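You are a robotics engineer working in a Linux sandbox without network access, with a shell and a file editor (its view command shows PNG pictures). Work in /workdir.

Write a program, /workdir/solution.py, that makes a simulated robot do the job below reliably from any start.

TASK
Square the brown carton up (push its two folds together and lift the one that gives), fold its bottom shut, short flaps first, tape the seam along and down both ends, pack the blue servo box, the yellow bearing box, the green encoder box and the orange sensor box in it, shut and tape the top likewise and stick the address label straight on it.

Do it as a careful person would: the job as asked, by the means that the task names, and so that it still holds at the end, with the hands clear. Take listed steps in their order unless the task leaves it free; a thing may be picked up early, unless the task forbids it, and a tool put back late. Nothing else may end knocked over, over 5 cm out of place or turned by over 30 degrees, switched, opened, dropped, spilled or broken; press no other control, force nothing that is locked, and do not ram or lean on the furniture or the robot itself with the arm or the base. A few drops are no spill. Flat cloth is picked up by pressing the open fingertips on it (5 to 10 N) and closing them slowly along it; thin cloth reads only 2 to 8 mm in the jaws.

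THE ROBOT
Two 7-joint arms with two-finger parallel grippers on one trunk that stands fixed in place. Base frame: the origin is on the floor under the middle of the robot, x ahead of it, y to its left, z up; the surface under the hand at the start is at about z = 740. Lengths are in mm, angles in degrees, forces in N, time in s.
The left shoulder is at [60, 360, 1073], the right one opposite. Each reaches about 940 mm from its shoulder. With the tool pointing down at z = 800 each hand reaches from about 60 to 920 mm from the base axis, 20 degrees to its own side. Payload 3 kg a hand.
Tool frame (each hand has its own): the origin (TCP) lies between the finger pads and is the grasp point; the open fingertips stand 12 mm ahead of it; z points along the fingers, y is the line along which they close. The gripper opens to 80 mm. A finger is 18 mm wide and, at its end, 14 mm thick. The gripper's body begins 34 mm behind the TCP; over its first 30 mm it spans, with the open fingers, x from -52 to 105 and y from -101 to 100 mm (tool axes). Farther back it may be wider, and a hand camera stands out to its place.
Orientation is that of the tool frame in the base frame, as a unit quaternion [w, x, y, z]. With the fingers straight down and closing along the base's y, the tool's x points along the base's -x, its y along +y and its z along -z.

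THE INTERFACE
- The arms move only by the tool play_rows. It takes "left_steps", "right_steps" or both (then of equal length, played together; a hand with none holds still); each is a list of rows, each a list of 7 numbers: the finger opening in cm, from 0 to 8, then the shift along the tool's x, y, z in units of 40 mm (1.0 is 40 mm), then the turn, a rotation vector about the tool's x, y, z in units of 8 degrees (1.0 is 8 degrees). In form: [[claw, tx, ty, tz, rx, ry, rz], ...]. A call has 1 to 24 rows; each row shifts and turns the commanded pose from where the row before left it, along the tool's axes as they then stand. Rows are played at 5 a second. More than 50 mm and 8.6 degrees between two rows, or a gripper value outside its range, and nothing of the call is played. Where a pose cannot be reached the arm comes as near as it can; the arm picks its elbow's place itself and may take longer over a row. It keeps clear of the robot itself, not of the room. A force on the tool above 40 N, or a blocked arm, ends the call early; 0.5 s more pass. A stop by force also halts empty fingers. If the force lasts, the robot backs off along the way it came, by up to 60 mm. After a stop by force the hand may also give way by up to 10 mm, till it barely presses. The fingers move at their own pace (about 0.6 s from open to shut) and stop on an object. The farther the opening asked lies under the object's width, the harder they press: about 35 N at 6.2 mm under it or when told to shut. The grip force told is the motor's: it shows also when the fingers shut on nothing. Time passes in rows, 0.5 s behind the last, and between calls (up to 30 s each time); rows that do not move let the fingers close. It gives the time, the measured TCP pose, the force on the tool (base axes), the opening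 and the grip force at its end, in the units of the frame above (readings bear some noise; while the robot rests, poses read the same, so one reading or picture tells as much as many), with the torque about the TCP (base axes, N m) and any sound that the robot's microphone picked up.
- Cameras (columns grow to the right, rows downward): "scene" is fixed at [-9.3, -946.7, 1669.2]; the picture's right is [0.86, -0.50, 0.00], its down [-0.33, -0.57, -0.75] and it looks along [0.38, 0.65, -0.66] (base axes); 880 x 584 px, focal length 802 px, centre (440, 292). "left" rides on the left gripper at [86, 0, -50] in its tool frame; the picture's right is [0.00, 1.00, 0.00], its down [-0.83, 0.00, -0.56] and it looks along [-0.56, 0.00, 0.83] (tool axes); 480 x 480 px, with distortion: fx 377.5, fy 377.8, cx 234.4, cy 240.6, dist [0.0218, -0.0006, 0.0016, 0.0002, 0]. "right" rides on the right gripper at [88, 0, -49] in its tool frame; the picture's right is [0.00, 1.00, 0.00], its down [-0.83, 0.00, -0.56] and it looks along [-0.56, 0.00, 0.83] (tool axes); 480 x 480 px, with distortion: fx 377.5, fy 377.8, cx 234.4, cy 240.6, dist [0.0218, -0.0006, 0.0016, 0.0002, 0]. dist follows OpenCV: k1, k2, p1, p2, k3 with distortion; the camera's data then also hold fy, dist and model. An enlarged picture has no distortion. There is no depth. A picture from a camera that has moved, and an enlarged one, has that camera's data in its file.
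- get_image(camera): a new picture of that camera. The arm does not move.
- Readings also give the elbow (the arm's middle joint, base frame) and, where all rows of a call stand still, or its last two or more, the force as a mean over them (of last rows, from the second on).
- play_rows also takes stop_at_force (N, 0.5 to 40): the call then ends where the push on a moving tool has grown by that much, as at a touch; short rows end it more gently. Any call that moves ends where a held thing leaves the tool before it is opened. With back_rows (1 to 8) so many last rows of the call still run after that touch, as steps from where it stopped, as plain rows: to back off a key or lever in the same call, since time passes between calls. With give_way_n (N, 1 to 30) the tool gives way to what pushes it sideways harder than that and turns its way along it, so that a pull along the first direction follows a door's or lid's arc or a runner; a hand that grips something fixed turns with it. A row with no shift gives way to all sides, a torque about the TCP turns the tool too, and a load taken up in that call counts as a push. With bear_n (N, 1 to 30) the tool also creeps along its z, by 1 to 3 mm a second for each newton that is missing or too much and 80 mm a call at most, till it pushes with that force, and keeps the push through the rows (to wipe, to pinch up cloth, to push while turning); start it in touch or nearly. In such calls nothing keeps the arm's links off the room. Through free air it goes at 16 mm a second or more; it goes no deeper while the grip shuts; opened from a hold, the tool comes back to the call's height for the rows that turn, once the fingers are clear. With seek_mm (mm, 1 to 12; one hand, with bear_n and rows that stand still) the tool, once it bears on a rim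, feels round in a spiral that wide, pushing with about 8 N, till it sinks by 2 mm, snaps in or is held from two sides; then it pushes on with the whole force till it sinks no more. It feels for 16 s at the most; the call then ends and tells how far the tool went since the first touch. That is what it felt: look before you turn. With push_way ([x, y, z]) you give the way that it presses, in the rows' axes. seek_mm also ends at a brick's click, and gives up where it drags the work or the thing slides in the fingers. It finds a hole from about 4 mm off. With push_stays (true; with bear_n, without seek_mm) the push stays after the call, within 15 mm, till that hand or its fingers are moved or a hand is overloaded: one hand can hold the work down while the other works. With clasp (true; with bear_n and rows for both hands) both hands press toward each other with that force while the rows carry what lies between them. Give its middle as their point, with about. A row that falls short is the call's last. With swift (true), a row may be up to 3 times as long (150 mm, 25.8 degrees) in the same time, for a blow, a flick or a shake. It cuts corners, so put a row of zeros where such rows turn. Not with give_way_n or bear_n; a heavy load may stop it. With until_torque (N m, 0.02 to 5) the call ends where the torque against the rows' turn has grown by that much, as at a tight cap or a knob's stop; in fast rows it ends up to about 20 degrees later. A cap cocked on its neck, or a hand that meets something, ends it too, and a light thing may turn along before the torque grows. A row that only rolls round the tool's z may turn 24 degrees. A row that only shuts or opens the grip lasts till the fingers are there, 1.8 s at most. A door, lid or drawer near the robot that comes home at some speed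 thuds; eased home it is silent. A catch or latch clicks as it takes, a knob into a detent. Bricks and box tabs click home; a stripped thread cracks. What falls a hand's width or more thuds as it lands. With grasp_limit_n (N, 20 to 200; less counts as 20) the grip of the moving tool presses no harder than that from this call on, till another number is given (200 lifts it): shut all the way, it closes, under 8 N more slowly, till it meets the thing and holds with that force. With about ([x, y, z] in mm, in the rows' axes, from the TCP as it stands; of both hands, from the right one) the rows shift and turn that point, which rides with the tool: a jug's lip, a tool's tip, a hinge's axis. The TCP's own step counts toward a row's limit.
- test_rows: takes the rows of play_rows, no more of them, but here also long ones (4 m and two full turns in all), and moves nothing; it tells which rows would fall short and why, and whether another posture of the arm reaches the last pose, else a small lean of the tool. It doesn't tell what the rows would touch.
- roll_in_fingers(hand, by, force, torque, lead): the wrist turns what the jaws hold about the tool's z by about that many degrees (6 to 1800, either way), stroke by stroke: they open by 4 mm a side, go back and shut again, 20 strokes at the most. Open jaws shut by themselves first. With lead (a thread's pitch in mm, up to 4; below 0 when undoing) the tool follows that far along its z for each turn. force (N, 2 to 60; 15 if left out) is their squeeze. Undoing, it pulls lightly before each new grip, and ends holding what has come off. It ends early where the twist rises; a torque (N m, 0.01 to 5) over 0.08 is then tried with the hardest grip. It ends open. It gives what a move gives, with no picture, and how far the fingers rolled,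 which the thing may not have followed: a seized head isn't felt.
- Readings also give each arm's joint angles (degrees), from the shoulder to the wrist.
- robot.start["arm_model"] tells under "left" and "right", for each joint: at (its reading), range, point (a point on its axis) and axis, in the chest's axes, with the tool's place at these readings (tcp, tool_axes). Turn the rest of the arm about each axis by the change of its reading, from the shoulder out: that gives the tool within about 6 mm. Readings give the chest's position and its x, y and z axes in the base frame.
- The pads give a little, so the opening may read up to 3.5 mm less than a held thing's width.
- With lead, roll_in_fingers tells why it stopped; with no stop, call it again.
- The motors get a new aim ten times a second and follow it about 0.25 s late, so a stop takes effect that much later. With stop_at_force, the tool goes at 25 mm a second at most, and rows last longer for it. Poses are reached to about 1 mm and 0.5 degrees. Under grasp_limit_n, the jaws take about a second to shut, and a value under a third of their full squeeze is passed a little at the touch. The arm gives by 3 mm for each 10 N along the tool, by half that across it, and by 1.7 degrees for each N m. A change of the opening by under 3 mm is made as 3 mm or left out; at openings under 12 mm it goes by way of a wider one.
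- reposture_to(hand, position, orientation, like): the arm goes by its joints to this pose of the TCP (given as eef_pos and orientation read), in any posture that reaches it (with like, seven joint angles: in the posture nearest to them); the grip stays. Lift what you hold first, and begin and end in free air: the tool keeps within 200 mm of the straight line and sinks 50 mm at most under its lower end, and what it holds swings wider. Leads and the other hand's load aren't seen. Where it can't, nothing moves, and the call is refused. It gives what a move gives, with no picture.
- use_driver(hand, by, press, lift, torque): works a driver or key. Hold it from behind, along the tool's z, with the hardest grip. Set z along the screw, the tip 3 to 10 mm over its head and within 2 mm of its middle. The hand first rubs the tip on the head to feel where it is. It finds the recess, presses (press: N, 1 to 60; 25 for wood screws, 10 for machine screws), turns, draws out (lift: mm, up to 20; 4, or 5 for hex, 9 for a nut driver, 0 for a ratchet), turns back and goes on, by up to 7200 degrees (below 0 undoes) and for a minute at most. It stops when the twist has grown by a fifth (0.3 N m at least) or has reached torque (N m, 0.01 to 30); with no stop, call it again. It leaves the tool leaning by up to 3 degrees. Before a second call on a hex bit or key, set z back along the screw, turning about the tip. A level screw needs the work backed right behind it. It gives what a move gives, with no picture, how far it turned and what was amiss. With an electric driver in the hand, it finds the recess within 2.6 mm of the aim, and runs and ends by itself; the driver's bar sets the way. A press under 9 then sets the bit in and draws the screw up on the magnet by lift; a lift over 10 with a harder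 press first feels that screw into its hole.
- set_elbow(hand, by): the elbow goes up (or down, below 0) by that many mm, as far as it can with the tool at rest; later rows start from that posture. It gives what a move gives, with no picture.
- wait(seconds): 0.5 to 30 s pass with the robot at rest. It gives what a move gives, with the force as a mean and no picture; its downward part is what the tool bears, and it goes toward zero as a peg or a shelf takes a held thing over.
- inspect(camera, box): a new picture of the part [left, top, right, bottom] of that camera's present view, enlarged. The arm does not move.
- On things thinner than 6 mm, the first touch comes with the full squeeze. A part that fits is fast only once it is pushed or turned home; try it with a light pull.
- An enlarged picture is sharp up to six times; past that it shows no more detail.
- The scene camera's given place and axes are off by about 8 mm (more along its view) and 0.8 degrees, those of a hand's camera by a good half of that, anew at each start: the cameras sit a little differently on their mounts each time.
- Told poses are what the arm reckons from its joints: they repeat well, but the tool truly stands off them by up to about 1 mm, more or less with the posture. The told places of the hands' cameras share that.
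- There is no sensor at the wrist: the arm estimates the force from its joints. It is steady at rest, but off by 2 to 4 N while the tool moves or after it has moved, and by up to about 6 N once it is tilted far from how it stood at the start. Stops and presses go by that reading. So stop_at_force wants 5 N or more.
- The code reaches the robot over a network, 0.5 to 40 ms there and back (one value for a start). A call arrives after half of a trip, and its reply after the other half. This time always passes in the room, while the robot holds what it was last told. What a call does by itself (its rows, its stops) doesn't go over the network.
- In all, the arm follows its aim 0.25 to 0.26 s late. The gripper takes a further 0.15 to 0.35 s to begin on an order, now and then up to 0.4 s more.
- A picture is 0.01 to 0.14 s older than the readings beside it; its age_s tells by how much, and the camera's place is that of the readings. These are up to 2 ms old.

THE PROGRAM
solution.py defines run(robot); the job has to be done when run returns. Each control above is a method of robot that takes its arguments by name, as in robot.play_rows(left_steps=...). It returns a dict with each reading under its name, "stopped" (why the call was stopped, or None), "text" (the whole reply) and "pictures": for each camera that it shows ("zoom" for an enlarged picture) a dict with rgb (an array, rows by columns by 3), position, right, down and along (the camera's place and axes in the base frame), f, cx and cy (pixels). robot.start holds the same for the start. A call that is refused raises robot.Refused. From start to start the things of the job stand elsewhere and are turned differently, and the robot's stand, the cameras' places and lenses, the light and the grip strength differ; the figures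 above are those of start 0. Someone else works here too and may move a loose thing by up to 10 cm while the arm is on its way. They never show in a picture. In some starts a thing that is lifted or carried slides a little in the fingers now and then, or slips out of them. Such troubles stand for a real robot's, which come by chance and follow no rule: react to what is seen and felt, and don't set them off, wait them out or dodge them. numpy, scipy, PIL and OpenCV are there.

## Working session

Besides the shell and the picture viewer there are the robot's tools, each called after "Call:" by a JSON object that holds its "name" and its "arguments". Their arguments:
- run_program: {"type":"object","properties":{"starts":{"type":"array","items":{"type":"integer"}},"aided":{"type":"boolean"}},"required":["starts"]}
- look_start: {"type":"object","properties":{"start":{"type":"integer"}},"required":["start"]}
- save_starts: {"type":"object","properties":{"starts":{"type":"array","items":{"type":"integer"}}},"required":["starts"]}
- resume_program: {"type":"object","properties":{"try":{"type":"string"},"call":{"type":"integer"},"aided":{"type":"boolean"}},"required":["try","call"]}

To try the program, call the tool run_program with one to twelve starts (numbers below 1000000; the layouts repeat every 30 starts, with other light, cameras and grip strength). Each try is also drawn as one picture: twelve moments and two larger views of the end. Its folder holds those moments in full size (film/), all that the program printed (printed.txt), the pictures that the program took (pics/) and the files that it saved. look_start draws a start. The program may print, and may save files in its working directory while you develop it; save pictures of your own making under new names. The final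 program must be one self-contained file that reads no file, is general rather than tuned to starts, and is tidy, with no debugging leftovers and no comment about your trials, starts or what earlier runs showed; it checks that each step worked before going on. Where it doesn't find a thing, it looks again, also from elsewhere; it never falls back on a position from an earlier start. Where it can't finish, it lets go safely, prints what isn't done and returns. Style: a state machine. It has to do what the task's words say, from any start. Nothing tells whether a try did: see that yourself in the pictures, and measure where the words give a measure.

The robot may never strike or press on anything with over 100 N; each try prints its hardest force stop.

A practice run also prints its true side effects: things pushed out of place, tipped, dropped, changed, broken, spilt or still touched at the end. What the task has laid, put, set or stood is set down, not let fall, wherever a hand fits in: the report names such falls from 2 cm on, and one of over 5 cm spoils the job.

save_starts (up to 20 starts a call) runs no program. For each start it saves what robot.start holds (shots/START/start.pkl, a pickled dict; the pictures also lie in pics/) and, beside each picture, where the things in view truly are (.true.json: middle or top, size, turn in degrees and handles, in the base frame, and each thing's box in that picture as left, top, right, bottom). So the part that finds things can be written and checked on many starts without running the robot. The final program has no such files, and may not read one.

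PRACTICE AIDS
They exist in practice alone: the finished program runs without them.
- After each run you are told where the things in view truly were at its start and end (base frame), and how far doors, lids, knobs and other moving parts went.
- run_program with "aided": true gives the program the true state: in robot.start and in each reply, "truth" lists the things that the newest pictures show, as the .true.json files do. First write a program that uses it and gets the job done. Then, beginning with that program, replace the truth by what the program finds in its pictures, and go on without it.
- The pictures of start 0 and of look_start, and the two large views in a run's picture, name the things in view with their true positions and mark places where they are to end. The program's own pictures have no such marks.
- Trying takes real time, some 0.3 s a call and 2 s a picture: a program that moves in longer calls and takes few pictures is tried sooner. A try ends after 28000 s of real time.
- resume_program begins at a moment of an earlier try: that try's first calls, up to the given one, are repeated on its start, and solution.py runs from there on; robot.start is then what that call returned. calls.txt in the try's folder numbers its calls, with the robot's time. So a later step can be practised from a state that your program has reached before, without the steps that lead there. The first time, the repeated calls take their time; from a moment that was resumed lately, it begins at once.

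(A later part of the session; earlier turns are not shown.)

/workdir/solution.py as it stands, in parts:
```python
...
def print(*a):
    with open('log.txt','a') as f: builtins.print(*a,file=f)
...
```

```bash
cd /workdir && cat st.py
```

```text
def drag(b):
    b.go('left',[450,100,1000],quiet=True); b.go('right',[450,-300,1000],quiet=True)
    t=b.truth(); yaw=t['inside']['yaw']
    u=V(cosd(yaw),sind(yaw),0); w=np.cross(Z,u)
    B=V(*t['right wall']['pivot']); mid=B-30*u; mid[2]=752
    b.go('right',mid+Z*30,down(yaw+90),grip=80,quiet=True)
    b.go('right',mid+Z*9.5,down(yaw+90),step=10,quiet=True)
    b.go('right',V(430,-205,b.cmd['right'][0][2]),down(0),step=10,turn=3,quiet=True)
    b.rel('right',[0,0,100],quiet=True)
    b.pic(); b.state()
def square(b):
    t=b.truth(); B=V(*t['right wall']['pivot']); C=V(*t['back wall']['pivot']); u=C-B; u[2]=0; u=unit(u); w=np.cross(Z,u)
    A=B-220*u; A[2]=740
    def left(s,lam):
        R=frame(-Z*cosd(lam)+u*sind(lam),x=-u)
        return A+u*s+Z*(2+18*sind(lam))-R@V(-9,0,12),R
    def right(s,z,lam):
        R=frame(-Z*cosd(lam)+u*sind(lam),x=u)
        return A+u*s+Z*z-R@V(-9,0,2),R
    def up(pr): return pr[0]+Z*80,pr[1],60
    def st(tag):
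        t=b.truth(); print(tag,'FL',b.force('left'),'FR',b.force('right'),[(t[n]['now'],t[n]['pivot'][1:]) for n in('right wall','back wall','left wall') if n in t])
    b.play({'left':[up(left(-6,0))],'right':[up(right(390,12,8))]},quiet=True)
    b.play({'left':[left(-6,0),left(0,0)],'right':[right(390,12,8)]*2},step=20,quiet=True)
    for ths in ((2,4,6,8,12,20),(30,40,50,60),(70,80,90),(97,)):
        L=[];Rr=[]
        for th in ths:
            sl=np.interp(th,[25,75],[0,85]); ll=np.interp(th,[50,75],[0,14]); lr=np.interp(th,[30,90],[8,48])
            dl=max([0]+[x*cosd(ll)-h*sind(ll)-(h*cosd(ll)+x*sind(ll))/math.tan(math.radians(th)) for x,h in((43,69),(43,107))])
            pre=np.interp(th,[8,20,40],[19,10,5])
            L.append(left(pre*.6+sl,ll)); Rr.append(right(220-pre*.4+sl+dl+160*cosd(th),6.4+160*sind(th),lr))
        if ths[0]==2: b.play({'left':L[:1],'right':Rr[:1]},step=10,turn=4,hold=1,quiet=True); st(2)
        b.play({'left':L,'right':Rr},step=10,turn=4,hold=1,quiet=True); st(th)
        if np.linalg.norm(b.force('right'))>22: return
    p0,R=b.cmd['right']; arc=lambda th: p0+160*(u*(cosd(th)-cosd(101))+Z*(sind(th)-sind(101)))
    b.play({'left':[(b.cmd['left'][0]-u*30+Z*10,None),(b.cmd['left'][0]-u*90+Z*170,None),(V(450,130,1000),None)]},quiet=True)
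    b.play({'right':[(arc(th),R) for th in (110,120,128,134,137)]},step=12,hold=2); st('over'); b.wait(8)
    b.play({'right':[(arc(th),R) for th in (128,120,110,100,93)]},step=12,hold=1,quiet=True); st('back')
    b.rel('right',u*15+Z*40,quiet=True); st('released')
    b.pic()
def clasp_pose(h,c,u,half,tilt,roll):
    """u: unit vector from left wall to right wall; c: point midway between the contacts"""
    n=u if h=='left' else -u
    R=rot(-u,roll)@frame(n*cosd(tilt)-Z*sind(tilt),x=Z)
    return c-n*half-R@V(9,0,12),R

def lying(b):
    t=b.truth(); B=V(*t['right wall']['pivot']); C=V(*t['back wall']['pivot']); w=-V(*t['right wall']['axis']); w=unit(w*V(1,1,0)); u=np.cross(w,Z)
    return (B+C)/2-110*u,u,w
def turn(b,c,u,off,roll0,c2,u2,by=90,tilt=18,grip=60,half=109.5):
    """c: carton centre; off: contact offset from the centre"""
    def both(c,u,half,roll,lift=0): return {h:[clasp_pose(h,c+Z*lift,u,half,tilt,roll)+(grip,)] for h in HANDS}
    b.play(both(c+off,u,150,roll0,110),quiet=True)
    b.play(both(c+off,u,130,roll0),quiet=True)
    b.play(both(c+off,u,half,roll0),step=6,hold=2); b.state('closed')
    path={h:[] for h in HANDS}
    for f in np.linspace(0,1,13):
        uu=unit(u+(u2-u)*f); cc=c+(c2-c)*f
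        o=rot(-uu,by*f)@off
        cc[2]=max(cc[2]+12,910) if 0<f<1 else cc[2]+30
        for h in HANDS: path[h].append(clasp_pose(h,cc+o,uu,half,tilt,roll0+by*f))
    for i in range(13):
        b.play({h:path[h][i:i+1] for h in HANDS},step=10,turn=3); b.state('turning')
        if i and b.truth()['brown carton']['centre'][2]<750: return
    b.play(both(c2+o,u2,half,roll0+by),step=8,hold=2); b.state('down')
    b.play(both(c2+o,u2,130,roll0+by),step=6,hold=1); b.state('let go')
    b.play(both(c2+o,u2,160,roll0+by,80),quiet=True)
def short_flaps(b,c,u,hz,ends):
    """c: carton centre xy, hz: short flaps' hinge height"""
    yaw=math.degrees(math.atan2(u[1],u[0]))+90; R=down(yaw)
    def both(r,z): return {h:[(V(c[0],c[1],hz+z+12)+s*u*(110-r+54),R,80)] for h,s in (('left',-1),('right',1))}
    def run(pts,**kw):
        b.play({h:[both(*p)[h][0] for p in pts] for h in HANDS},**kw)
    run([(-30,120)],quiet=True); run([(-15,50)],quiet=True)
    run([(10,48),(28,30),(34,4)],step=10,hold=1); b.state('flat')
    for e,t in ends:
        run([(34,4),e],step=10,hold=1); b.state('pushed')
        if t: b.wait(t)
        run([(25,10),(10,30),(-10,50)],step=10,hold=3,quiet=True); b.state('released')
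        run([(10,48),(28,30)],step=10,quiet=True)
    run([(10,50),(-20,100)],quiet=True)
ROLLER=V(233,-33,0)
def gun_tool(pitch,gx=40):
    """tool pose in the gun frame"""
    return V(gx,0,0),frame(V(sind(pitch),0,-cosd(pitch)),y=V(0,1,0))
def gun_pose(roller,s,lean,grip):
    """tool pose for the roller's axis at roller, travel s, handle leaning ahead by lean"""
    gx=-Z*cosd(lean)-s*sind(lean); gy=-s*cosd(lean)+Z*sind(lean); G=np.column_stack([gx,gy,np.cross(gx,gy)])
    return roller+G@(grip[0]-ROLLER),G@grip[1]


def heading(v): return math.degrees(math.atan2(v[1],v[0]))
def dirv(a): return V(cosd(a),sind(a),0)
def steer(b,c,a,c2,a2,top):
    """pinch the long flap that lies in direction a from the centre, slide the carton"""
    def at(c,a,dz=0,g=None): return V(c[0],c[1],top-14+dz)+82*dirv(a),down(a+90),g
    b.go('right',*at(c,a,60,50),quiet=True); b.go('right',*at(c,a,0,50),step=20); b.jaw('right',0,grasp_limit_n=25)
    b.play({'right':[at(c+(c2-c)*f,a+(a2-a)*f) for f in np.linspace(0,1,8)]},step=12,turn=4,hold=1); b.state('steered')
    b.jaw('right',50,grasp_limit_n=200); b.rel('right',Z*70,quiet=True); b.state('free')
def long_flaps(b,c,a,hz,last=92,hold=5):
    w=dirv(a)
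    def at(h,rho,th,off=2):
        n=w if h=='left' else -w
        R=frame(n*cosd(35)-Z*sind(35),x=Z)
        r=rho*sind(th)-off*cosd(th); z=rho*cosd(th)+off*sind(th)
        return V(c[0],c[1],hz+z)-n*(82-r)-R@V(9 if th<55 else -9,0,12),R,70
    def run(pts,**kw): b.play({h:[at(h,*p) for p in pts] for h in HANDS},**kw)
    run([(130,0,70)],quiet=True); run([(60,0,20)],quiet=True)
    for ths in ((0,15,30),(45,60),(75,90),(last,)):
        run([(np.interp(t,[0,90],[60,45]),t) for t in ths],step=10,hold=1); b.state(ths[-1])
    b.wait(hold)
    run([(50,70),(55,45),(60,20,10)],step=15,quiet=True); b.state('off')
    run([(130,0,90)],quiet=True)
def take_gun(b,gx=40):
    g=b.truth()['red tape gun']; H=V(*g['handles'][0]); yaw=g['yaw']; p=H+gx*dirv(yaw)
    b.go('right',p+Z*200,down(yaw),60,quiet=True); b.go('right',p+Z*40,quiet=True); b.go('right',p,step=15); b.jaw('right',0,grasp_limit_n=200)
    b.rel('right',Z*300,step=30,quiet=True)
def hold_flaps(b,c,s,top,along=85,press=4,g=50):
    R=frame(-Z,x=s); p=V(c[0],c[1],top+12)+s*along
    b.go('left',p+Z*100,R,g,quiet=True); b.go('left',p+Z*50,quiet=True); b.go('left',p-Z*press,step=10,hold=2); b.state('held')
class Tape:
    def __init__(t,b,c,s,gx=40):
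        t.b=b; t.c=c; t.s=s; t.n=np.cross(Z,s); t.g=gun_tool(0,gx)
    def rep(t,tag):
        b,g,s,n=t.b,t.g,t.s,t.n
        F=b.force('right'); T=np.array(b.last['right_wrist_torque']); p,R=b.pose('right')
        ro=p+R@g[1].T@(ROLLER-g[0])-t.c
        print(tag,'roller %.1f %.1f'%(ro@s,ro[2]),'F s %.1f z %.1f'%(F@s,F[2]),'T %.2f'%(T@n),'op',b.last['right_opening'],'FL',b.force('left'))
    def go(t,*pts,step=6,turn=4):
        t.b.play({'right':[gun_pose(t.c+t.s*a+Z*z,t.s,lean,t.g) for a,z,lean in pts]},step=step,turn=turn,hold=2,quiet=True); t.rep(pts[-1])
def put_gun(b,H,yaw,gx=40):
    p=H+gx*dirv(yaw)
    b.go('right',p+V(60,30,300),down(yaw),quiet=True); b.go('right',p+Z*30,quiet=True); b.go('right',p+Z*.5,step=8,hold=1); b.jaw('right',60)
    b.rel('right',Z*250,quiet=True)
def flip(b,c0,u0,c1,u1,off,az,lift,tilt=25,grip=40,half=78.5,by=-90):
    """c0,c1: wall centre before and after; off: contact from c0"""
    def both(c,u,half,az,up=0): return {h:[clasp_pose(h,c+Z*up,u,half,tilt,az)+(grip,)] for h in HANDS}
    b.play(both(c0+off,u0,125,az,130))
    b.play(both(c0+off,u0,105,az),quiet=True)
    b.play(both(c0+off,u0,half,az),step=6,hold=2); b.state('closed')
    o0=V(off@np.cross(Z,u0),0,off[2]); path={h:[] for h in HANDS}
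    for f in np.linspace(0,1,13):
        uu=unit(u0+(u1-u0)*f); cc=c0+(c1-c0)*f; o=rot(Y,by*f)@o0; o=np.cross(Z,uu)*o[0]+Z*o[2]
        cc[2]=lift(f)+12
        for h in HANDS: path[h].append(clasp_pose(h,cc+o,uu,half,tilt,az+by*f))
    b.play({h:path[h][:7] for h in HANDS},step=10,turn=3); b.state('mid')
    b.play({h:path[h][7:] for h in HANDS},step=10,turn=3); b.state('turned')
    b.play(both(c1+o,u1,half,az+by),step=6,hold=2); b.state('down')
    b.play(both(c1+o,u1,100,az+by),step=6,hold=1,quiet=True); b.state('let go')
    b.play(both(c1+o,u1,125,az+by,130),quiet=True)
def twist(b,h,c,a,c2,a2,top,press=5):
    def at(c,a,dz): return V(c[0],c[1],top+12+dz),down(a+180),80
    b.go(h,*at(c,a,100),quiet=True); b.go(h,*at(c,a,15),quiet=True); b.go(h,*at(c,a,-press),step=8,hold=1)
    b.play({h:[at(c+(c2-c)*f,a+(a2-a)*f,-press) for f in np.linspace(0,1,8)]},step=10,turn=3,hold=1); b.state('twisted')
    b.go(h,*at(c2,a2,15),step=10,quiet=True); b.go(h,*at(c2,a2,120),quiet=True)
def wall_centre(b):
    t=b.truth(); print({n:t[n]['centre'] for n in t if 'wall' in n})
def tilted(d,t): return frame(-Z*cosd(t)+d*sind(t),x=d)
def tilted(d,t): return frame(-Z*cosd(t)+d*sind(t),x=d)
def carton(b):
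    k=b.truth()['brown carton']; c=V(*k['centre'])+82*dirv(k['yaw']-90); c[2]=0
    return c,k['yaw']
def flare(b,c,a,hz=843.5,last=90,hold=3):
    w=dirv(a+90)
    def at(h,rho,th,off=1.5):
        n=w if h=='left' else -w; R=tilted(n,-15)
        r=rho*sind(th)-off*cosd(th); z=rho*cosd(th)+off*sind(th)
        return V(c[0],c[1],hz+z)+n*(82+r)-R@V(9 if th<50 else -9,0,12),R,70
    def run(pts,**kw): b.play({h:[at(h,*p) for p in pts] for h in HANDS},**kw)
    run([(130,0,16)]); run([(60,0,16)],quiet=True)
    for ths in ((0,15,30),(45,60),(75,last)):
        run([(60,t) for t in ths],step=10,hold=1); b.state(ths[-1])
    b.wait(hold)
    run([(60,65),(60,40),(70,20,10),(130,0,0)],step=15,quiet=True); b.state('off')
BOXES={'blue':(70,45,40),'yellow':(52,52,28),'green':(62,42,34),'orange':(48,48,36)}
def pack(b,h,name,turn,c,a,floor,deep=4,col=35,tilt=35):
    t=[v for n,v in b.truth().items() if n.startswith(name)][0]; L,W,H=BOXES[name]
    d=dirv(t['yaw']+90+turn); R=tilted(d,tilt); p=V(*t['centre'])+Z*(H/2-deep); wid=W if turn else L
    n=dirv(a+90)*(1 if h=='left' else -1)
    b.go(h,V(p[0],p[1],980),tilted(unit(d+n),tilt),min(80,wid+20),quiet=True)
    b.go(h,p+Z*60,R); b.go(h,p,step=12,hold=1); b.jaw(h,0,grasp_limit_n=25)
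    b.go(h,p+Z*60,step=20,quiet=True); b.go(h,V(p[0],p[1],980),tilted(unit(d+n),tilt),quiet=True)
    q=c+n*col
    b.go(h,q+Z*980,tilted(n,tilt))
    for z in (900,850,floor+H-deep+15,floor+H-deep):
        b.go(h,q+Z*z,step=12,hold=1); b.state()
    b.jaw(h,min(80,wid+12)); b.go(h,q+Z*980,step=15,quiet=True); b.state()
    b.pic(h); print(name,[(v['centre'],v['yaw'],v['tilt']) for n_,v in b.truth().items() if n_.startswith(name)])
def steer2(b,c,a,c2,a2,top,radius):
    """pinch the flap that lies in direction a from the centre, slide the carton"""
    def at(c,a,dz=0,g=None): return V(c[0],c[1],top-14+dz)+radius*dirv(a),down(a+90),g
    b.go('right',*at(c,a,60,40),quiet=True); b.go('right',*at(c,a,0,40),step=20); b.jaw('right',0,grasp_limit_n=200)
    b.play({'right':[at(c+(c2-c)*f,a+(a2-a)*f) for f in np.linspace(0,1,8)]},step=8,turn=3,hold=2); b.state('steered')
    b.jaw('right',40); b.rel('right',Z*70,quiet=True); b.state('free')
def one_short(b,h,c,a,hz,yaw,end=(26,-36),hold=5):
    """fold the short flap that lies in direction a from the centre"""
    d=dirv(a); R=tilted(-dirv(yaw),10)
    def at(r,z): return V(c[0],c[1],hz+z)+d*(112-r)-R@V(-9,0,12),R,0
    def run(pts,**kw): b.play({h:[at(*p) for p in pts]},**kw)
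    run([(-35,130)]); run([(-25,72)],quiet=True)
    run([(-14,72),(5,70),(28,58)],step=10,hold=1); b.state('40')
    run([(46,32),(54,4)],step=10,hold=1); b.state('flat')
    run([(52,-15),(end[0]+14,end[1])],step=10,hold=1); b.state('pushed')
    b.wait(hold)
    run([(49,-24),(56,-8),(58,10),(58,130)],step=12,quiet=True); b.state('released')
def close_long(b,c,a,hz,th0,last=95,hold=3,lean=22):
    w=dirv(a+90)
    def at(h,rho,th,off=2,back=0):
        n=w if h=='left' else -w; R=tilted(n,-lean)
        e=lambda t:Z*cosd(t)-n*sind(t)
        P=e(th)*rho if th>=-lean else e(th)*81-e(-lean)*(81-rho)
        return V(c[0],c[1],hz)+n*82+P+off*e(th-90)+back*e(-lean)-R@V(-9 if th<68 else 9,0,12),R,70
    def run(pts,**kw): b.play({h:[at(h,*p) for p in pts] for h in HANDS},**kw)
    run([(62,th0-18,2,90)]); run([(62,th0-18)],step=20,hold=1); b.state('under')
    ths=[t for t in (-55,-40,-22,0,15,30,45,60,75,90,last) if t>th0-10]
    for i in range(0,len(ths),3):
        run([(np.interp(t,[0,60,61,90],[62,48,35,28]),t) for t in ths[i:i+3]],step=10,hold=1); b.state(ths[i:i+3])
    b.wait(hold)
    run([(35,70),(50,45),(60,20,10),(60,0,20,80)],step=15,quiet=True); b.state('off')
def tape(b,c,s,top,tilt=32,side=63):
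    c=V(c[0],c[1],top); t=Tape(b,c,s); n=t.n; go=t.go; g=t.g
    b.go('right',*gun_pose(c-s*150+Z*100+n*130,s,0,g))
    b.posture('right',*gun_pose(c-s*150+Z*100+n*130,s,0,g),[-36,43,35,83,56,104,61])
    hold_flaps(b,c,s,top)
    b.go('right',*gun_pose(c-s*145+Z*30,s,0,g))
    b.go('right',*gun_pose(c-s*135-Z*50,s,0,g),hold=2); t.rep('start')
    go((-119,-50,0)); go((-119,-5,0)); go((-119,3,5),(-116,8,15),(-110,10,25)); go((-85,10,25))
    b.rel('left',Z*30,step=10,quiet=True); b.state('left off')
    p=c-n*side; R=tilted(-n,-tilt)
    b.play({'left':[(p+Z*60-n*40,R,40),(p+Z*15-R@V(9,0,12),R)]})
    b.go('left',p-Z*4-R@V(9,0,12),step=8,hold=2); b.state('left side')
    go(*[(a,10,np.interp(a,[-70,0],[25,45])) for a in (-70,-50,-30,0)],step=8); go((100,10,45),step=8)
    go((110,10,50),(117,7,55),(121,4,58),(121,-4,58)); go((118,-10,58),(115,-20,58)); go((115,-60,58)); go((130,-55,55))
    b.rel('left',Z*40,step=15,quiet=True); b.rel('left',Z*60-n*100,quiet=True)
    go((150,-40,45)); go((160,0,30)); go((160,40,30)); go((160,80,10))
```

```bash
cd /workdir && cat exp.py; echo ------; diff runs/047_start0/solution.py solution.py | head -60; echo -----; cat kin.py cam.py mont.py; cat mk.sh last.sh lc.sh lm.sh; ls runs | tail -50; df -h . | tail -1
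```

```text
def lab(b,tag): print(tag,[(t['centre'],t['yaw'],t['tilt'],t['foot_top_z']) for t in b.last['truth'] if t['name']=='address label'],b.force('right'))
def pinch_frame(d,pitch,side=1): return frame(d*cosd(pitch)-Z*sind(pitch),x=side*np.cross(d,Z))
def run(robot):
    b=Bot(robot); b.pic(); c,a=V(487,-175,845.5),36
    s=dirv(a); n=np.cross(s,Z); M=c+n*42; F=M+37.5*s; print('target',M)
    def at(u,z,p=70,g=0):
        R=pinch_frame(s,p); up=s*sind(p)+Z*cosd(p)
        return F-s*u+Z*z-12*R[:,2]+up*g/2,R,g
    b.go('right',V(490,110,1000)); b.posture('right',*at(20,130)[:2]); 
    b.look('left',M-n*230+s*60+Z*70,M+Z*20); lab(b,'above')
    def step(*pts,**kw):
        b.play({'right':[at(*p) for p in pts]},step=5,turn=4,hold=1,quiet=True); b.pic('left'); lab(b,pts[-1])
    step((19,55)); step((30,49),(40,40)); step((48,27),(53,10))
    step((53,10,70,20)); step((60,10,70,20),(70,12,70,20))
    step((70,60,70,20))
------
338c338
< def lab(b,tag): print(tag,[(t['centre'],t['yaw'],t['tilt'],t['size'],t['foot_top_z']) for t in b.last['truth'] if t['name']=='address label'],b.force('right'))
---
> def lab(b,tag): print(tag,[(t['centre'],t['yaw'],t['tilt'],t['foot_top_z']) for t in b.last['truth'] if t['name']=='address label'],b.force('right'))
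341,352c341,352
<     b=Bot(robot); b.pic(); t=b.truth()['address label']
<     b.posture('right',V(480,-520,1080),down(0),[1,-7,3,129,0,58,4])
<     b.posture('left',V(480,330,1050),down(0),[12,-7,5,135,1,51,16])
<     d=dirv(t['yaw']+90); E=V(*t['centre'])-37.5*d; R=pinch_frame(d,42); z=R[:,2]
<     tip=E+15*d+Z*1.5; p=tip-12*z
<     b.go('right',V(450,-150,1080),down(90)); b.go('right',p-60*z+Z*100,R,40); b.go('right',p-40*z); b.go('right',p,step=10,hold=1)
<     b.look('left',V(600,400,900),V(540,138,830)); lab(b,'before')
<     b.jaw('right',0); b.pic('left'); lab(b,'pinched')
<     b.go('right',p-z*10+Z*15,step=5,hold=1); b.pic('left'); lab(b,'peel 1')
<     b.go('right',p-z*25+Z*40,step=5,hold=1); b.pic('left'); lab(b,'peel 2')
<     b.go('right',p-z*40+Z*60,step=5,hold=1); b.pic('left'); lab(b,'peel 3')
<     b.pic('right')
---
>     b=Bot(robot); b.pic(); c,a=V(487,-175,845.5),36
>     s=dirv(a); n=np.cross(s,Z); M=c+n*42; F=M+37.5*s; print('target',M)
>     def at(u,z,p=70,g=0):
>         R=pinch_frame(s,p); up=s*sind(p)+Z*cosd(p)
>         return F-s*u+Z*z-12*R[:,2]+up*g/2,R,g
>     b.go('right',V(490,110,1000)); b.posture('right',*at(20,130)[:2]); 
>     b.look('left',M-n*230+s*60+Z*70,M+Z*20); lab(b,'above')
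>     def step(*pts,**kw):
>         b.play({'right':[at(*p) for p in pts]},step=5,turn=4,hold=1,quiet=True); b.pic('left'); lab(b,pts[-1])
>     step((19,55)); step((30,49),(40,40)); step((48,27),(53,10))
>     step((53,10,70,20)); step((60,10,70,20),(70,12,70,20))
>     step((70,60,70,20))
-----
import numpy as np, pickle
from scipy.spatial.transform import Rotation as Rot
M=pickle.load(open('/workdir/shots/0/start.pkl','rb'))['arm_model']
CH=np.array([0,0,1073.])
def rod(a,t):
    K=np.array([[0,-a[2],a[1]],[a[2],0,-a[0]],[-a[1],a[0],0]]); return np.eye(3)+np.sin(t)*K+(1-np.cos(t))*K@K
def fk(h,q):
    m=M[h]; R=np.eye(3); t=np.zeros(3); P=[];A=[]
    for i in range(7):
        a=np.array(m['axis'][i]);a/=np.linalg.norm(a); p=np.array(m['point'][i])
        P.append(R@p+t+CH);A.append(R@a)
        Ri=rod(a,np.radians(q[i]-m['at'][i])); t=t+R@(p-Ri@p); R=R@Ri
    return R@np.array(m['tcp'])+t+CH, R@np.array(m['tool_axes']).T, np.array(P),np.array(A)
LO,HI=np.array(M['right']['range']).T
def ik(h,p,R,q,it=60,null=0.0,qref=None):
    q=np.array(q,float)
    for k in range(it):
        p1,R1,P,A=fk(h,q)
        e=np.r_[(p-p1)/300,Rot.from_matrix(R@R1.T).as_rotvec()]
        if np.linalg.norm(e)<1e-4 and (k>8 or not null): break
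        J=np.r_[np.cross(A,p1-P).T/300,A.T]
        Ji=J.T@np.linalg.inv(J@J.T+1e-4*np.eye(6))
        dq=Ji@e
        if null:
            g=-((q-(LO+HI)/2)/((HI-LO)/2))**7
            if qref is not None: g+= -np.radians(q-qref)*.3
            dq+=(np.eye(7)-Ji@J)@g*null
        dq*=min(1,.3/np.abs(dq).max())
        q=np.clip(q+np.degrees(dq),LO,HI)
    p1,R1,P,A=fk(h,q)
    return q,np.linalg.norm(p-p1)+np.degrees(np.linalg.norm(Rot.from_matrix(R@R1.T).as_rotvec()))
HOME={'left':[12,-7,5,135,1,51,16],'right':[1,-7,3,129,0,58,4]}
def follow(h,poses,q=None,show=True,null=.05):
    q=np.array(HOME[h] if q is None else q,float); out=[]
    for p,R in poses:
        p0,R0,_,_=fk(h,q); rv=Rot.from_matrix(R0.T@R).as_rotvec()
        n=int(max(1,np.linalg.norm(p-p0)/40,np.degrees(np.linalg.norm(rv))/8)); 
        for i in range(1,n+1): q,e=ik(h,p0+(p-p0)*i/n,R0@Rot.from_rotvec(rv*i/n).as_matrix(),q,null=null)
        P=fk(h,q)[2]
        if show: print(h[0],np.round(p).astype(int),'q',np.round(q).astype(int),'margin %d'%np.minimum(q-LO,HI-q).min(),'err %.1f'%e,'elbow',np.round(P[3]).astype(int),'wrist',np.round(P[5]).astype(int))
        out.append(q)
    return out
def branches(h,p,R,n=60,seed=0,top=6):
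    """distinct well-centred postures for a pose"""
    rng=np.random.default_rng(seed); out=[]
    for i in range(n):
        q=np.array(HOME[h],float)+rng.normal(0,1,7)*[30,30,40,20,110,40,80]; q=np.clip(q,LO+5,HI-5)
        q,e=ik(h,p,R,q,it=80,null=.05,qref=np.r_[HOME[h][:4],q[4:]])
        q,e=ik(h,p,R,q,it=30)
        if e>.5 or abs(q[0])>90 or abs(q[2])>100: continue
        if any(np.abs(q-o).max()<35 for o in out): continue
        out.append(q)
    out.sort(key=lambda q:-np.minimum(q-LO,HI-q).min())
    for q in out[:top]:
        P=fk(h,q)[2]; print(h[0],'q',np.round(q).astype(int).tolist(),'margin %d'%np.minimum(q-LO,HI-q).min(),'elbow',np.round(P[3]).astype(int),'wrist',np.round(P[5]).astype(int))
    return out
import numpy as np, json, cv2
from PIL import Image
class Cam:
    def __init__(s,f):
        f=f.replace('.png','')
        d=json.load(open(f+'.json')); s.d=d
        s.rgb=np.array(Image.open(f+'.png').convert('RGB'))
        s.p=np.array(d['position']); s.R=np.column_stack([d['right'],d['down'],d['along']])
        s.K=np.array([[d['f'],0,d['cx']],[0,d.get('fy',d['f']),d['cy']],[0,0,1.]]); s.dist=np.array(d.get('dist',[0,0,0,0,0.]),float)
    def proj(s,P):
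        P=np.asarray(P,float); q=(P.reshape(-1,3)-s.p)@s.R
        x,y=q[:,0]/q[:,2],q[:,1]/q[:,2]; k1,k2,p1,p2,k3=s.dist; r=x*x+y*y; g=1+r*(k1+r*(k2+r*k3))
        u=x*g+2*p1*x*y+p2*(r+2*x*x); v=y*g+p1*(r+2*y*y)+2*p2*x*y
        return np.stack([u*s.K[0,0]+s.K[0,2],v*s.K[1,1]+s.K[1,2]],-1).reshape(P.shape[:-1]+(2,))
    def ray(s,uv):
        n=cv2.undistortPoints(np.array(uv,float).reshape(-1,1,2),s.K,s.dist).reshape(-1,2)
        return np.c_[n,np.ones(len(n))]@s.R.T
    def onz(s,uv,z):
        r=s.ray(uv); return s.p+r*((z-s.p[2])/r[:,2:3])
    def ortho(s,o,ex,ey,xr,yr,res=0.5,grid=10):
        xs=np.arange(xr[0],xr[1],res); ys=np.arange(yr[1],yr[0],-res)
        P=np.array(o,float)+xs[None,:,None]*np.array(ex,float)+ys[:,None,None]*np.array(ey,float)
        uv=s.proj(P).astype(np.float32)
        im=cv2.remap(s.rgb,uv[...,0],uv[...,1],cv2.INTER_CUBIC)
        if grid:
            ov=im.copy()
            for g in range(int(np.ceil(xr[0]/grid))*grid,int(xr[1]),grid):
                c=int(round((g-xr[0])/res)); cv2.line(ov,(c,0),(c,im.shape[0]),(0,255,255) if g%50==0 else (255,255,255),1)
            for g in range(int(np.ceil(yr[0]/grid))*grid,int(yr[1]),grid):
                c=int(round((yr[1]-g)/res)); cv2.line(ov,(0,c),(im.shape[1],c),(0,255,255) if g%50==0 else (255,255,255),1)
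            im=cv2.addWeighted(ov,.3,im,.7,0)
            for g in range(int(np.ceil(xr[0]/50))*50,int(xr[1]),50): cv2.putText(im,str(g),(int((g-xr[0])/res),12),0,.45,(255,255,0),1)
            for g in range(int(np.ceil(yr[0]/50))*50,int(yr[1]),50): cv2.putText(im,str(g),(0,int((yr[1]-g)/res)),0,.45,(255,255,0),1)
        return im
import sys
from PIL import Image, ImageDraw
import argparse
ap=argparse.ArgumentParser();ap.add_argument('f',nargs='+');ap.add_argument('-c',type=int,default=3);ap.add_argument('-w',type=int,default=480);ap.add_argument('-r',type=int,default=0);ap.add_argument('-o',default='/workdir/m.png')
a=ap.parse_args()
ims=[Image.open(f).convert('RGB') for f in a.f]
if a.r: ims=[i.rotate(a.r,expand=True) for i in ims]
ims=[i.resize((a.w,int(i.height*a.w/i.width)),Image.LANCZOS) for i in ims]
h=max(i.height for i in ims);rows=(len(ims)+a.c-1)//a.c
M=Image.new('RGB',(a.w*min(a.c,len(ims)),h*rows))
for k,i in enumerate(ims):
    ImageDraw.Draw(i).text((3,3),'/'.join(a.f[k].split('/')[-3:]).replace('/pics','').replace('.png',''),fill=(255,255,0))
    M.paste(i,((k%a.c)*a.w,(k//a.c)*h))
M.save(a.o)
#!/bin/bash
cat /workdir/dev.py /workdir/st.py /workdir/exp.py > /workdir/solution.py
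#!/bin/bash
d=$(ls -d /workdir/runs/* | tail -1); echo $d; cut -c1-${1:-200} $d/log.txt; tail -n 12 $d/printed.txt | cut -c1-300; ls $d/pics | grep png | tr '\n' ' '
#!/bin/bash
/workdir/last.sh 260 | sed -e 's/bbf=[0-9.]* //; s/bw=[0-9.]* //; s/fbf=[0-9.]* //; s/lbf=[0-9.]* //; s/lw=[0-9.]* //; s/rbf=[0-9.]* //; s/rw=[0-9.]* //; s/| inside.*) \[\[/[[/; s/| inside None//' | cut -c1-${1:-150}
#!/bin/bash
# montage of the last N pictures of the last run (hand cameras turned upright)
d=$(ls -d /workdir/runs/* | tail -1); n=${1:-4}; shift
python3 - $d $n "$@" <<'P'
import sys,glob,json
from PIL import Image, ImageDraw
d,n=sys.argv[1],int(sys.argv[2]); H=int(sys.argv[3]) if len(sys.argv)>3 else 420
fs=[f for f in sorted(glob.glob(d+'/pics/*.png')) if not f.split('/')[-1].startswith('000')][-n:]
ims=[]
for f in fs:
    i=Image.open(f).convert('RGB'); j=json.load(open(f[:-4]+'.json'))
    if j['down'][2]>0.2: i=i.rotate(180)
    elif abs(j['right'][2])>0.7: i=i.rotate(90 if j['right'][2]>0 else -90,expand=True)
    i=i.resize((int(i.width*H/i.height),H),Image.LANCZOS); ImageDraw.Draw(i).text((3,3),f.split('/')[-1],fill=(255,255,0)); ims.append(i)
rows=[[]]
for i in ims:
    if sum(k.width for k in rows[-1])+i.width>1500: rows.append([])
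    rows[-1].append(i)
M=Image.new('RGB',(max(sum(k.width for k in r) for r in rows),H*len(rows)))
for y,r in enumerate(rows):
    x=0
    for i in r: M.paste(i,(x,y*H)); x+=i.width
M.save('/workdir/m.png')
P
003_start0
004_start0
005_start0
006_start0
007_start0
008_start0
009_start0
010_start0
011_start0
012_start0
013_start0
014_start0
015_start0
016_start0
017_start0
018_start0
019_start0
020_start0
021_start0
022_start0
023_start0
024_start0
025_start0
026_start0
027_start0
028_start0
029_start0
030_start0
031_start0
032_start0
033_start0
034_start0
035_start0
036_start0
037_start0
038_start0
039_start0
040_start0
041_start0
042_start0
043_start0
044_start0
045_start0
046_start0
047_start0
048_start0
/dev/vda        252G  1.9G   80G   3% /
```

View /workdir/start0/pics/000_scene.png

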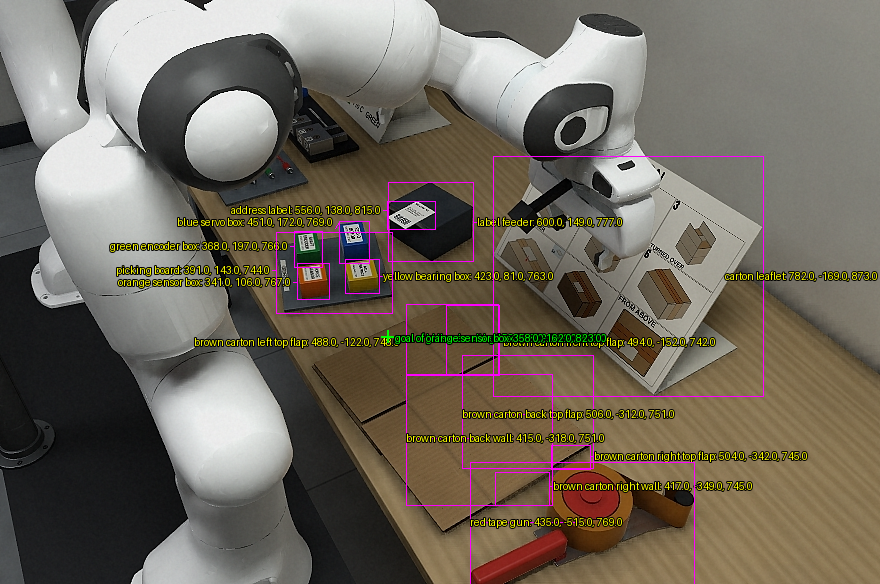

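```bash
cd /workdir && python3 mont.py -c 5 -w 300 $(for i in 1 2 3 4 5 6 7 8 9 10 11 12 13 14 15 16 17 18 19 20; do ls shots/$i/pics/*scene.png; done); for r in 040 043 045; do d=runs/${r}_start0; stat -c '%y %n' $d/solution.py $d/calls.txt; tail -1 $d/calls.txt | cut -c1-100; done; cat tab2.py; python3 -c "
import cv2,scipy,numpy;print(cv2.__version__,scipy.__version__,numpy.__version__, hasattr(cv2,'SIFT_create'))"; pip list 2>/dev/null | head -40
```

```text
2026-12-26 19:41:40.563874457 +0000 runs/040_start0/solution.py
1970-01-01 00:00:00.000000000 +0000 runs/040_start0/calls.txt
194 368.6 s get_image
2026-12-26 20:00:43.113142887 +0000 runs/043_start0/solution.py
1970-01-01 00:00:00.000000000 +0000 runs/043_start0/calls.txt
311 581.5 s get_image
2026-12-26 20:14:19.508640276 +0000 runs/045_start0/solution.py
1970-01-01 00:00:00.000000000 +0000 runs/045_start0/calls.txt
351 669.9 s get_image
import json,pickle
names=set()
for s in range(30):
    th={}
    for c in ('scene','left','right'):
        for t in json.load(open(f'shots/{s}/pics/000_{c}.true.json'))['things']: th[t['name']]=t
    names|=set(th)
    def f(n):
        t=th.get(n)
        if not t: return '%16s'%'-'
        c=t.get('centre',t.get('top'))
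        return '%4d %4d %4d |'%(c[0],c[1],t.get('yaw',0))
    print('%2d'%s,*[f(n) for n in ['brown carton inside','red tape gun','picking board','blue servo box','label feeder','carton leaflet']])
print(names)
4.12.0 1.16.1 2.3.5 True
```

View /workdir/m.png

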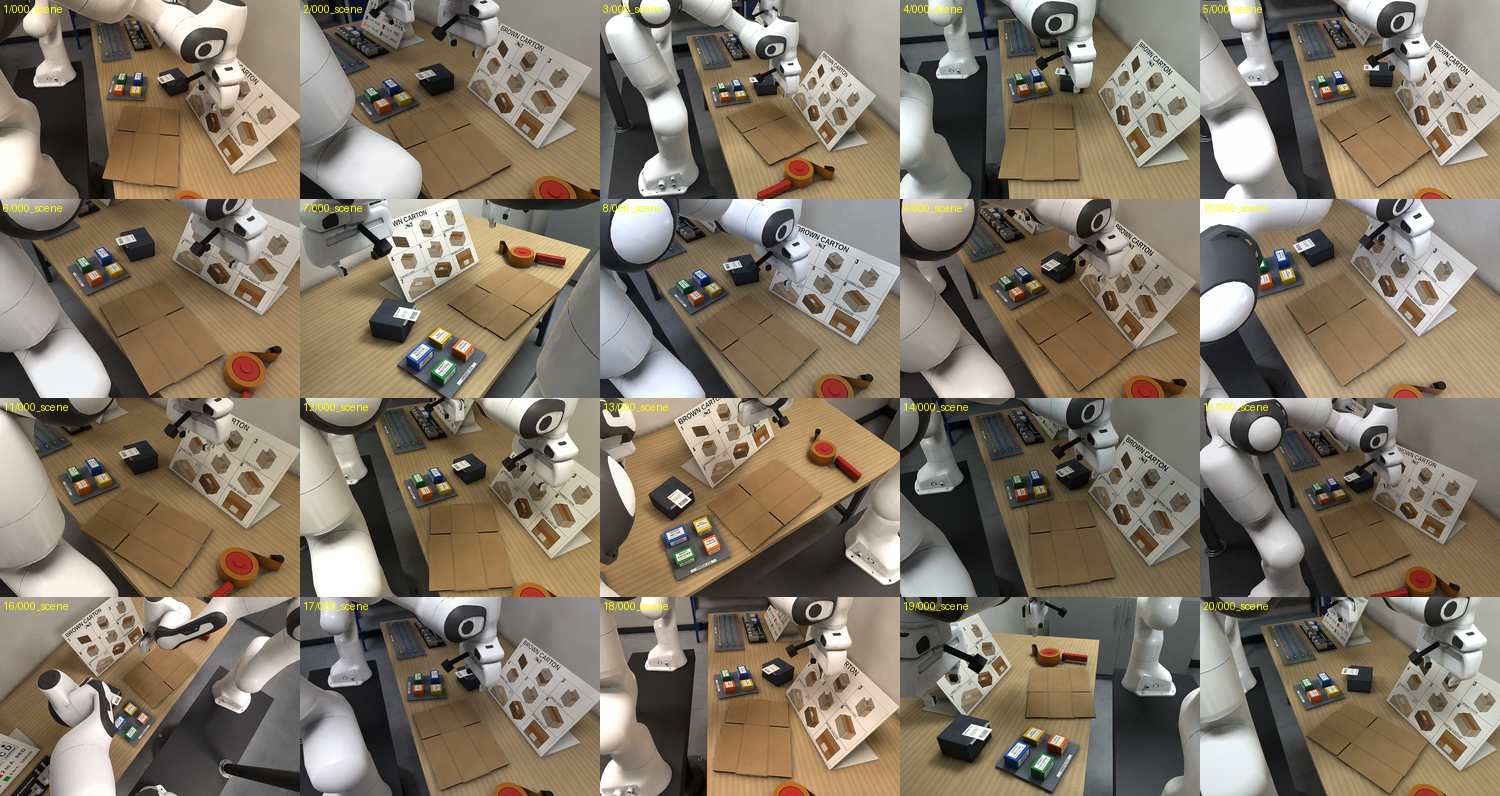

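```bash
cd /workdir && for r in 019 023 024 026 037 040 043 044 045 048; do echo $r $(ls runs/${r}_start0/pics | grep png | tr '\n' ' '); done; cat runs/045_start0/printed.txt | cut -c1-300 | tail -30; python3 - <<'P'
import json,glob
f=sorted(glob.glob('/workdir/runs/045_start0/pics/*.true.json'))[-1]
for t in json.load(open(f))['things']: print(t)
P
```

```text
019 000_left.png 000_right.png 000_scene.png 008_scene.png 025_scene.png 043_scene.png
023 030_scene.png 054_scene.png
024 057_scene.png 081_scene.png
026 083_scene.png 085_scene.png 105_scene.png
037 178_left.png
040 208_scene.png 209_scene.png 233_scene.png 243_scene.png
043 311_left.png 316_scene.png 330_right.png 339_scene.png 348_left.png 357_left.png 371_scene.png
044 340_scene.png 350_left.png 359_left.png 370_scene.png 373_right.png 407_left.png 408_scene.png
045 332_right.png 341_scene.png 350_left.png 359_left.png 370_scene.png 373_right.png 413_left.png 414_scene.png
048 437_right.png 438_scene.png 442_left.png 444_left.png 446_left.png 448_left.png 450_left.png 452_left.png 454_left.pngTraceback (most recent call last):
  File "<stdin>", line 2, in <module>
IndexError: list index out of range
```

```bash
cd /workdir && ls runs/045_start0 runs/045_start0/pics; python3 mont.py -c 3 -w 500 runs/037_start0/pics/178_left.png runs/043_start0/pics/357_left.png runs/045_start0/pics/413_left.png runs/045_start0/pics/414_scene.png runs/023_start0/pics/054_scene.png runs/026_start0/pics/105_scene.png; cat shots/0/pics/000_scene.true.json | python3 -c "
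import json,sys
d=json.load(sys.stdin); print([k for k in d])
for t in d['things']: print(t)"
```

```text
runs/045_start0:
calls.txt
film
film.png
log.txt
pics
printed.txt
solution.py

runs/045_start0/pics:
332_right.json
332_right.png
341_scene.json
341_scene.png
350_left.json
350_left.png
359_left.json
359_left.png
370_scene.json
370_scene.png
373_right.json
373_right.png
413_left.json
413_left.png
414_scene.json
414_scene.png
['time_s', 'things']
{'name': 'blue servo box', 'centre': [451.0, 172.0, 769.0], 'size': [70.0, 45.0, 40.0], 'yaw': -107.0, 'tilt': 0, 'foot_top_z': [749.0, 789.0], 'box': [339, 221, 369, 263]}
{'name': 'brown carton inside', 'top': [358.0, -162.0, 823.0], 'size': [208.0, 148.0], 'yaw': -86.0}
{'name': 'yellow bearing box', 'centre': [423.0, 81.0, 763.0], 'size': [52.0, 52.0, 28.0], 'yaw': -107.0, 'tilt': 0, 'foot_top_z': [749.0, 777.0], 'box': [345, 259, 379, 293]}
{'name': 'green encoder box', 'centre': [368.0, 197.0, 766.0], 'size': [62.0, 42.0, 34.0], 'yaw': -107.0, 'tilt': 0, 'foot_top_z': [749.0, 783.0], 'box': [294, 231, 322, 267]}
{'name': 'orange sensor box', 'centre': [341.0, 106.0, 767.0], 'size': [48.0, 48.0, 36.0], 'yaw': -107.0, 'tilt': 0, 'foot_top_z': [749.0, 785.0], 'box': [297, 263, 329, 299]}
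{'name': 'address label', 'centre': [556.0, 138.0, 815.0], 'size': [50.0, 75.0, 0.0], 'yaw': -76.0, 'tilt': 0, 'foot_top_z': [815.0, 816.0], 'box': [387, 201, 435, 229]}
{'name': 'label feeder', 'centre': [600.0, 149.0, 777.0], 'size': [120.0, 118.0, 75.0], 'yaw': -76.0, 'tilt': 0, 'foot_top_z': [740.0, 815.0], 'box': [388, 182, 473, 261]}
{'name': 'picking board', 'centre': [391.0, 143.0, 744.0], 'size': [190.0, 190.0, 9.0], 'yaw': -107.0, 'tilt': 0, 'foot_top_z': [740.0, 749.0], 'box': [276, 232, 392, 313]}
{'name': 'brown carton back top flap', 'centre': [506.0, -312.0, 751.0], 'handles': [[538.0, -309.0, 751.0]], 'moves': 'turns', 'axis': [-0.08, 1.0, 0.0], 'pivot': [465.0, -315.0, 751.0], 'now': 0.0, 'shut_open': [90.0, 0.0], 'box': [462, 355, 593, 468]}
{'name': 'brown carton right top flap', 'centre': [504.0, -342.0, 745.0], 'handles': [[537.0, -339.0, 745.0]], 'moves': 'turns', 'axis': [0.08, -1.0, 0.03], 'pivot': [464.0, -345.0, 745.0], 'now': -0.0, 'shut_open': [90.0, 0.0], 'box': [551, 445, 590, 469]}
{'name': 'brown carton back wall', 'centre': [415.0, -318.0, 751.0], 'moves': 'turns', 'axis': [-1.0, -0.08, 0.0], 'pivot': [423.0, -428.0, 749.0], 'now': 178.0, 'shut_open': [90.0, 0.0], 'box': [406, 374, 552, 505]}
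{'name': 'brown carton right wall', 'centre': [417.0, -349.0, 745.0], 'moves': 'turns', 'axis': [-1.0, -0.08, 0.0], 'pivot': [411.0, -269.0, 743.0], 'now': 2.0, 'shut_open': [90.0, 0.0], 'box': [495, 472, 549, 505]}
{'name': 'carton leaflet', 'centre': [782.0, -169.0, 873.0], 'size': [420.0, 193.0, 265.0], 'yaw': -86.0, 'tilt': 0, 'foot_top_z': [740.0, 1005.0], 'box': [493, 156, 763, 396]}
{'name': 'red tape gun', 'centre': [435.0, -515.0, 769.0], 'size': [307.0, 125.0, 58.0], 'yaw': -2.0, 'tilt': 0, 'foot_top_z': [740.0, 798.0], 'handles': [[341.0, -529.0, 769.0]], 'box': [470, 462, 694, 584]}
{'name': 'brown carton front top flap', 'centre': [494.0, -152.0, 742.0], 'handles': [[526.0, -150.0, 742.0]], 'moves': 'turns', 'axis': [0.08, -1.0, 0.0], 'pivot': [453.0, -155.0, 742.0], 'now': 0.0, 'shut_open': [90.0, 0.0], 'box': [446, 305, 499, 375]}
{'name': 'brown carton left top flap', 'centre': [488.0, -122.0, 748.0], 'handles': [[520.0, -120.0, 748.0]], 'moves': 'turns', 'axis': [-0.08, 1.0, -0.03], 'pivot': [447.0, -125.0, 748.0], 'now': 0.0, 'shut_open': [90.0, 0.0], 'box': [406, 304, 498, 375]}
```

View /workdir/m.png

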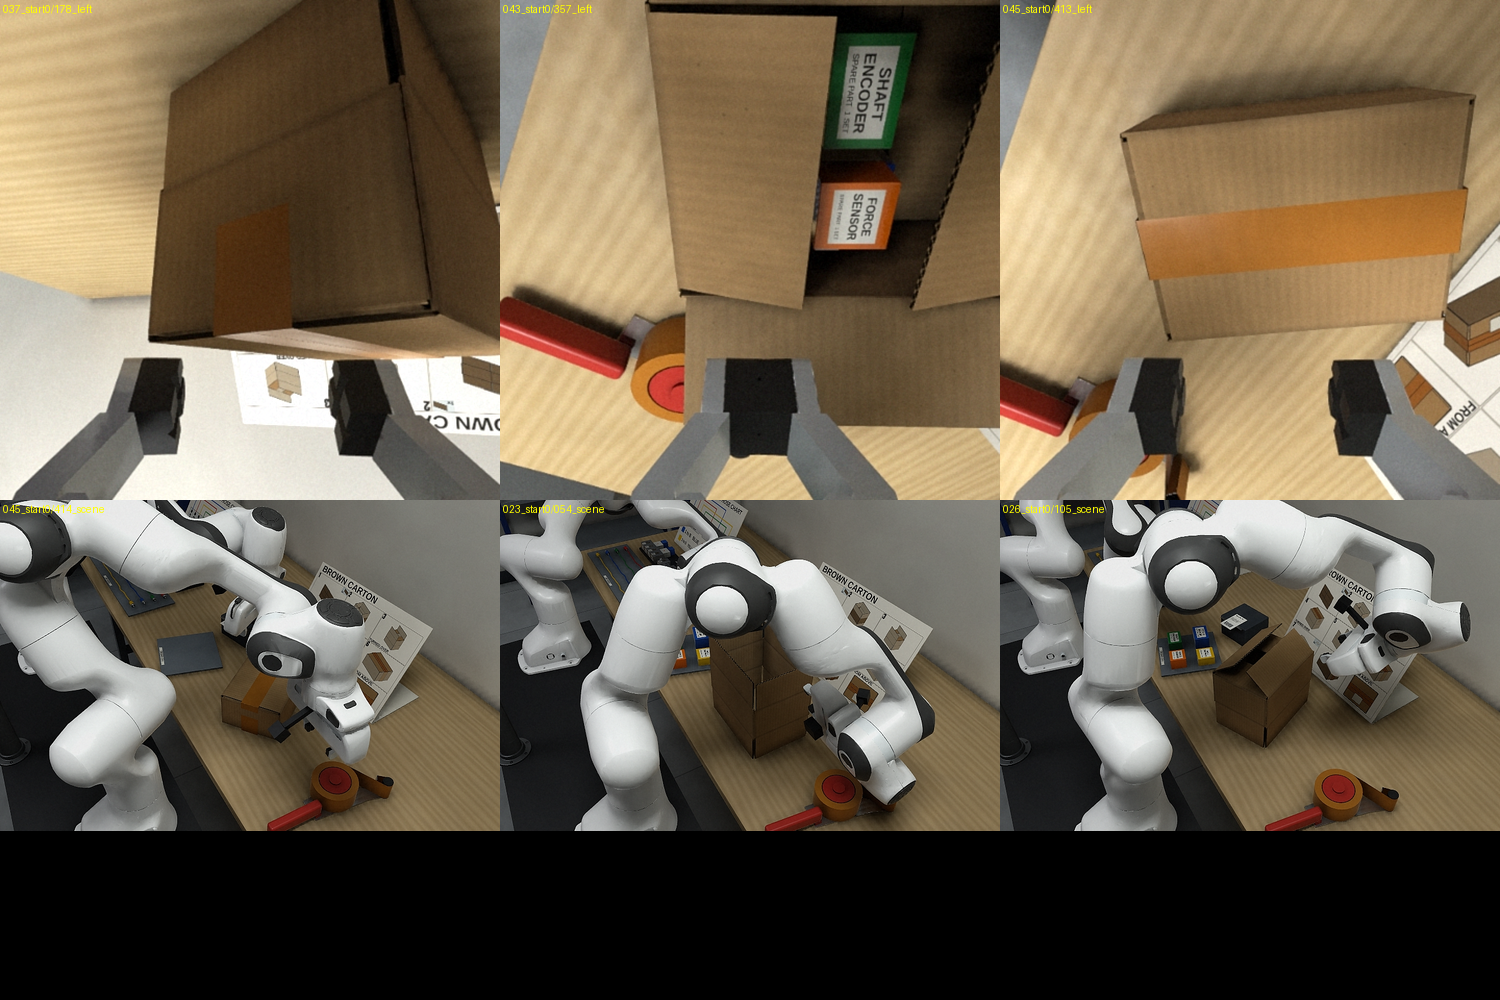

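```bash
cd /workdir && python3 - <<'P'
import json,pickle,numpy as np
for s in range(30):
    th={}
    for c in ('scene','left','right'):
        for t in json.load(open(f'shots/{s}/pics/000_{c}.true.json'))['things']: th[t['name']]=t
    st=pickle.load(open(f'shots/{s}/start.pkl','rb'))
    print(s,th['brown carton inside']['size'],th['picking board']['foot_top_z'],th.get('address label',{}).get('foot_top_z'),th.get('red tape gun',{}).get('size'),np.round(st['left_eef_pos']),np.round(st['right_eef_pos']),st['chest position'], round(st['pictures']['left']['f']),round(st['pictures']['right']['f']))
print(st['pictures']['left'].keys())
P
mkdir -p old && cp dev.py st.py exp.py old/
```

```text
0 [208.0, 148.0] [740.0, 749.0] [815.0, 816.0] [307.0, 125.0, 58.0] [ 523.  218. 1014.] [ 559. -322. 1058.] [0.0, -0.0, 1072.9] 378 378Traceback (most recent call last):
  File "<stdin>", line 7, in <module>
KeyError: 'picking board'
```

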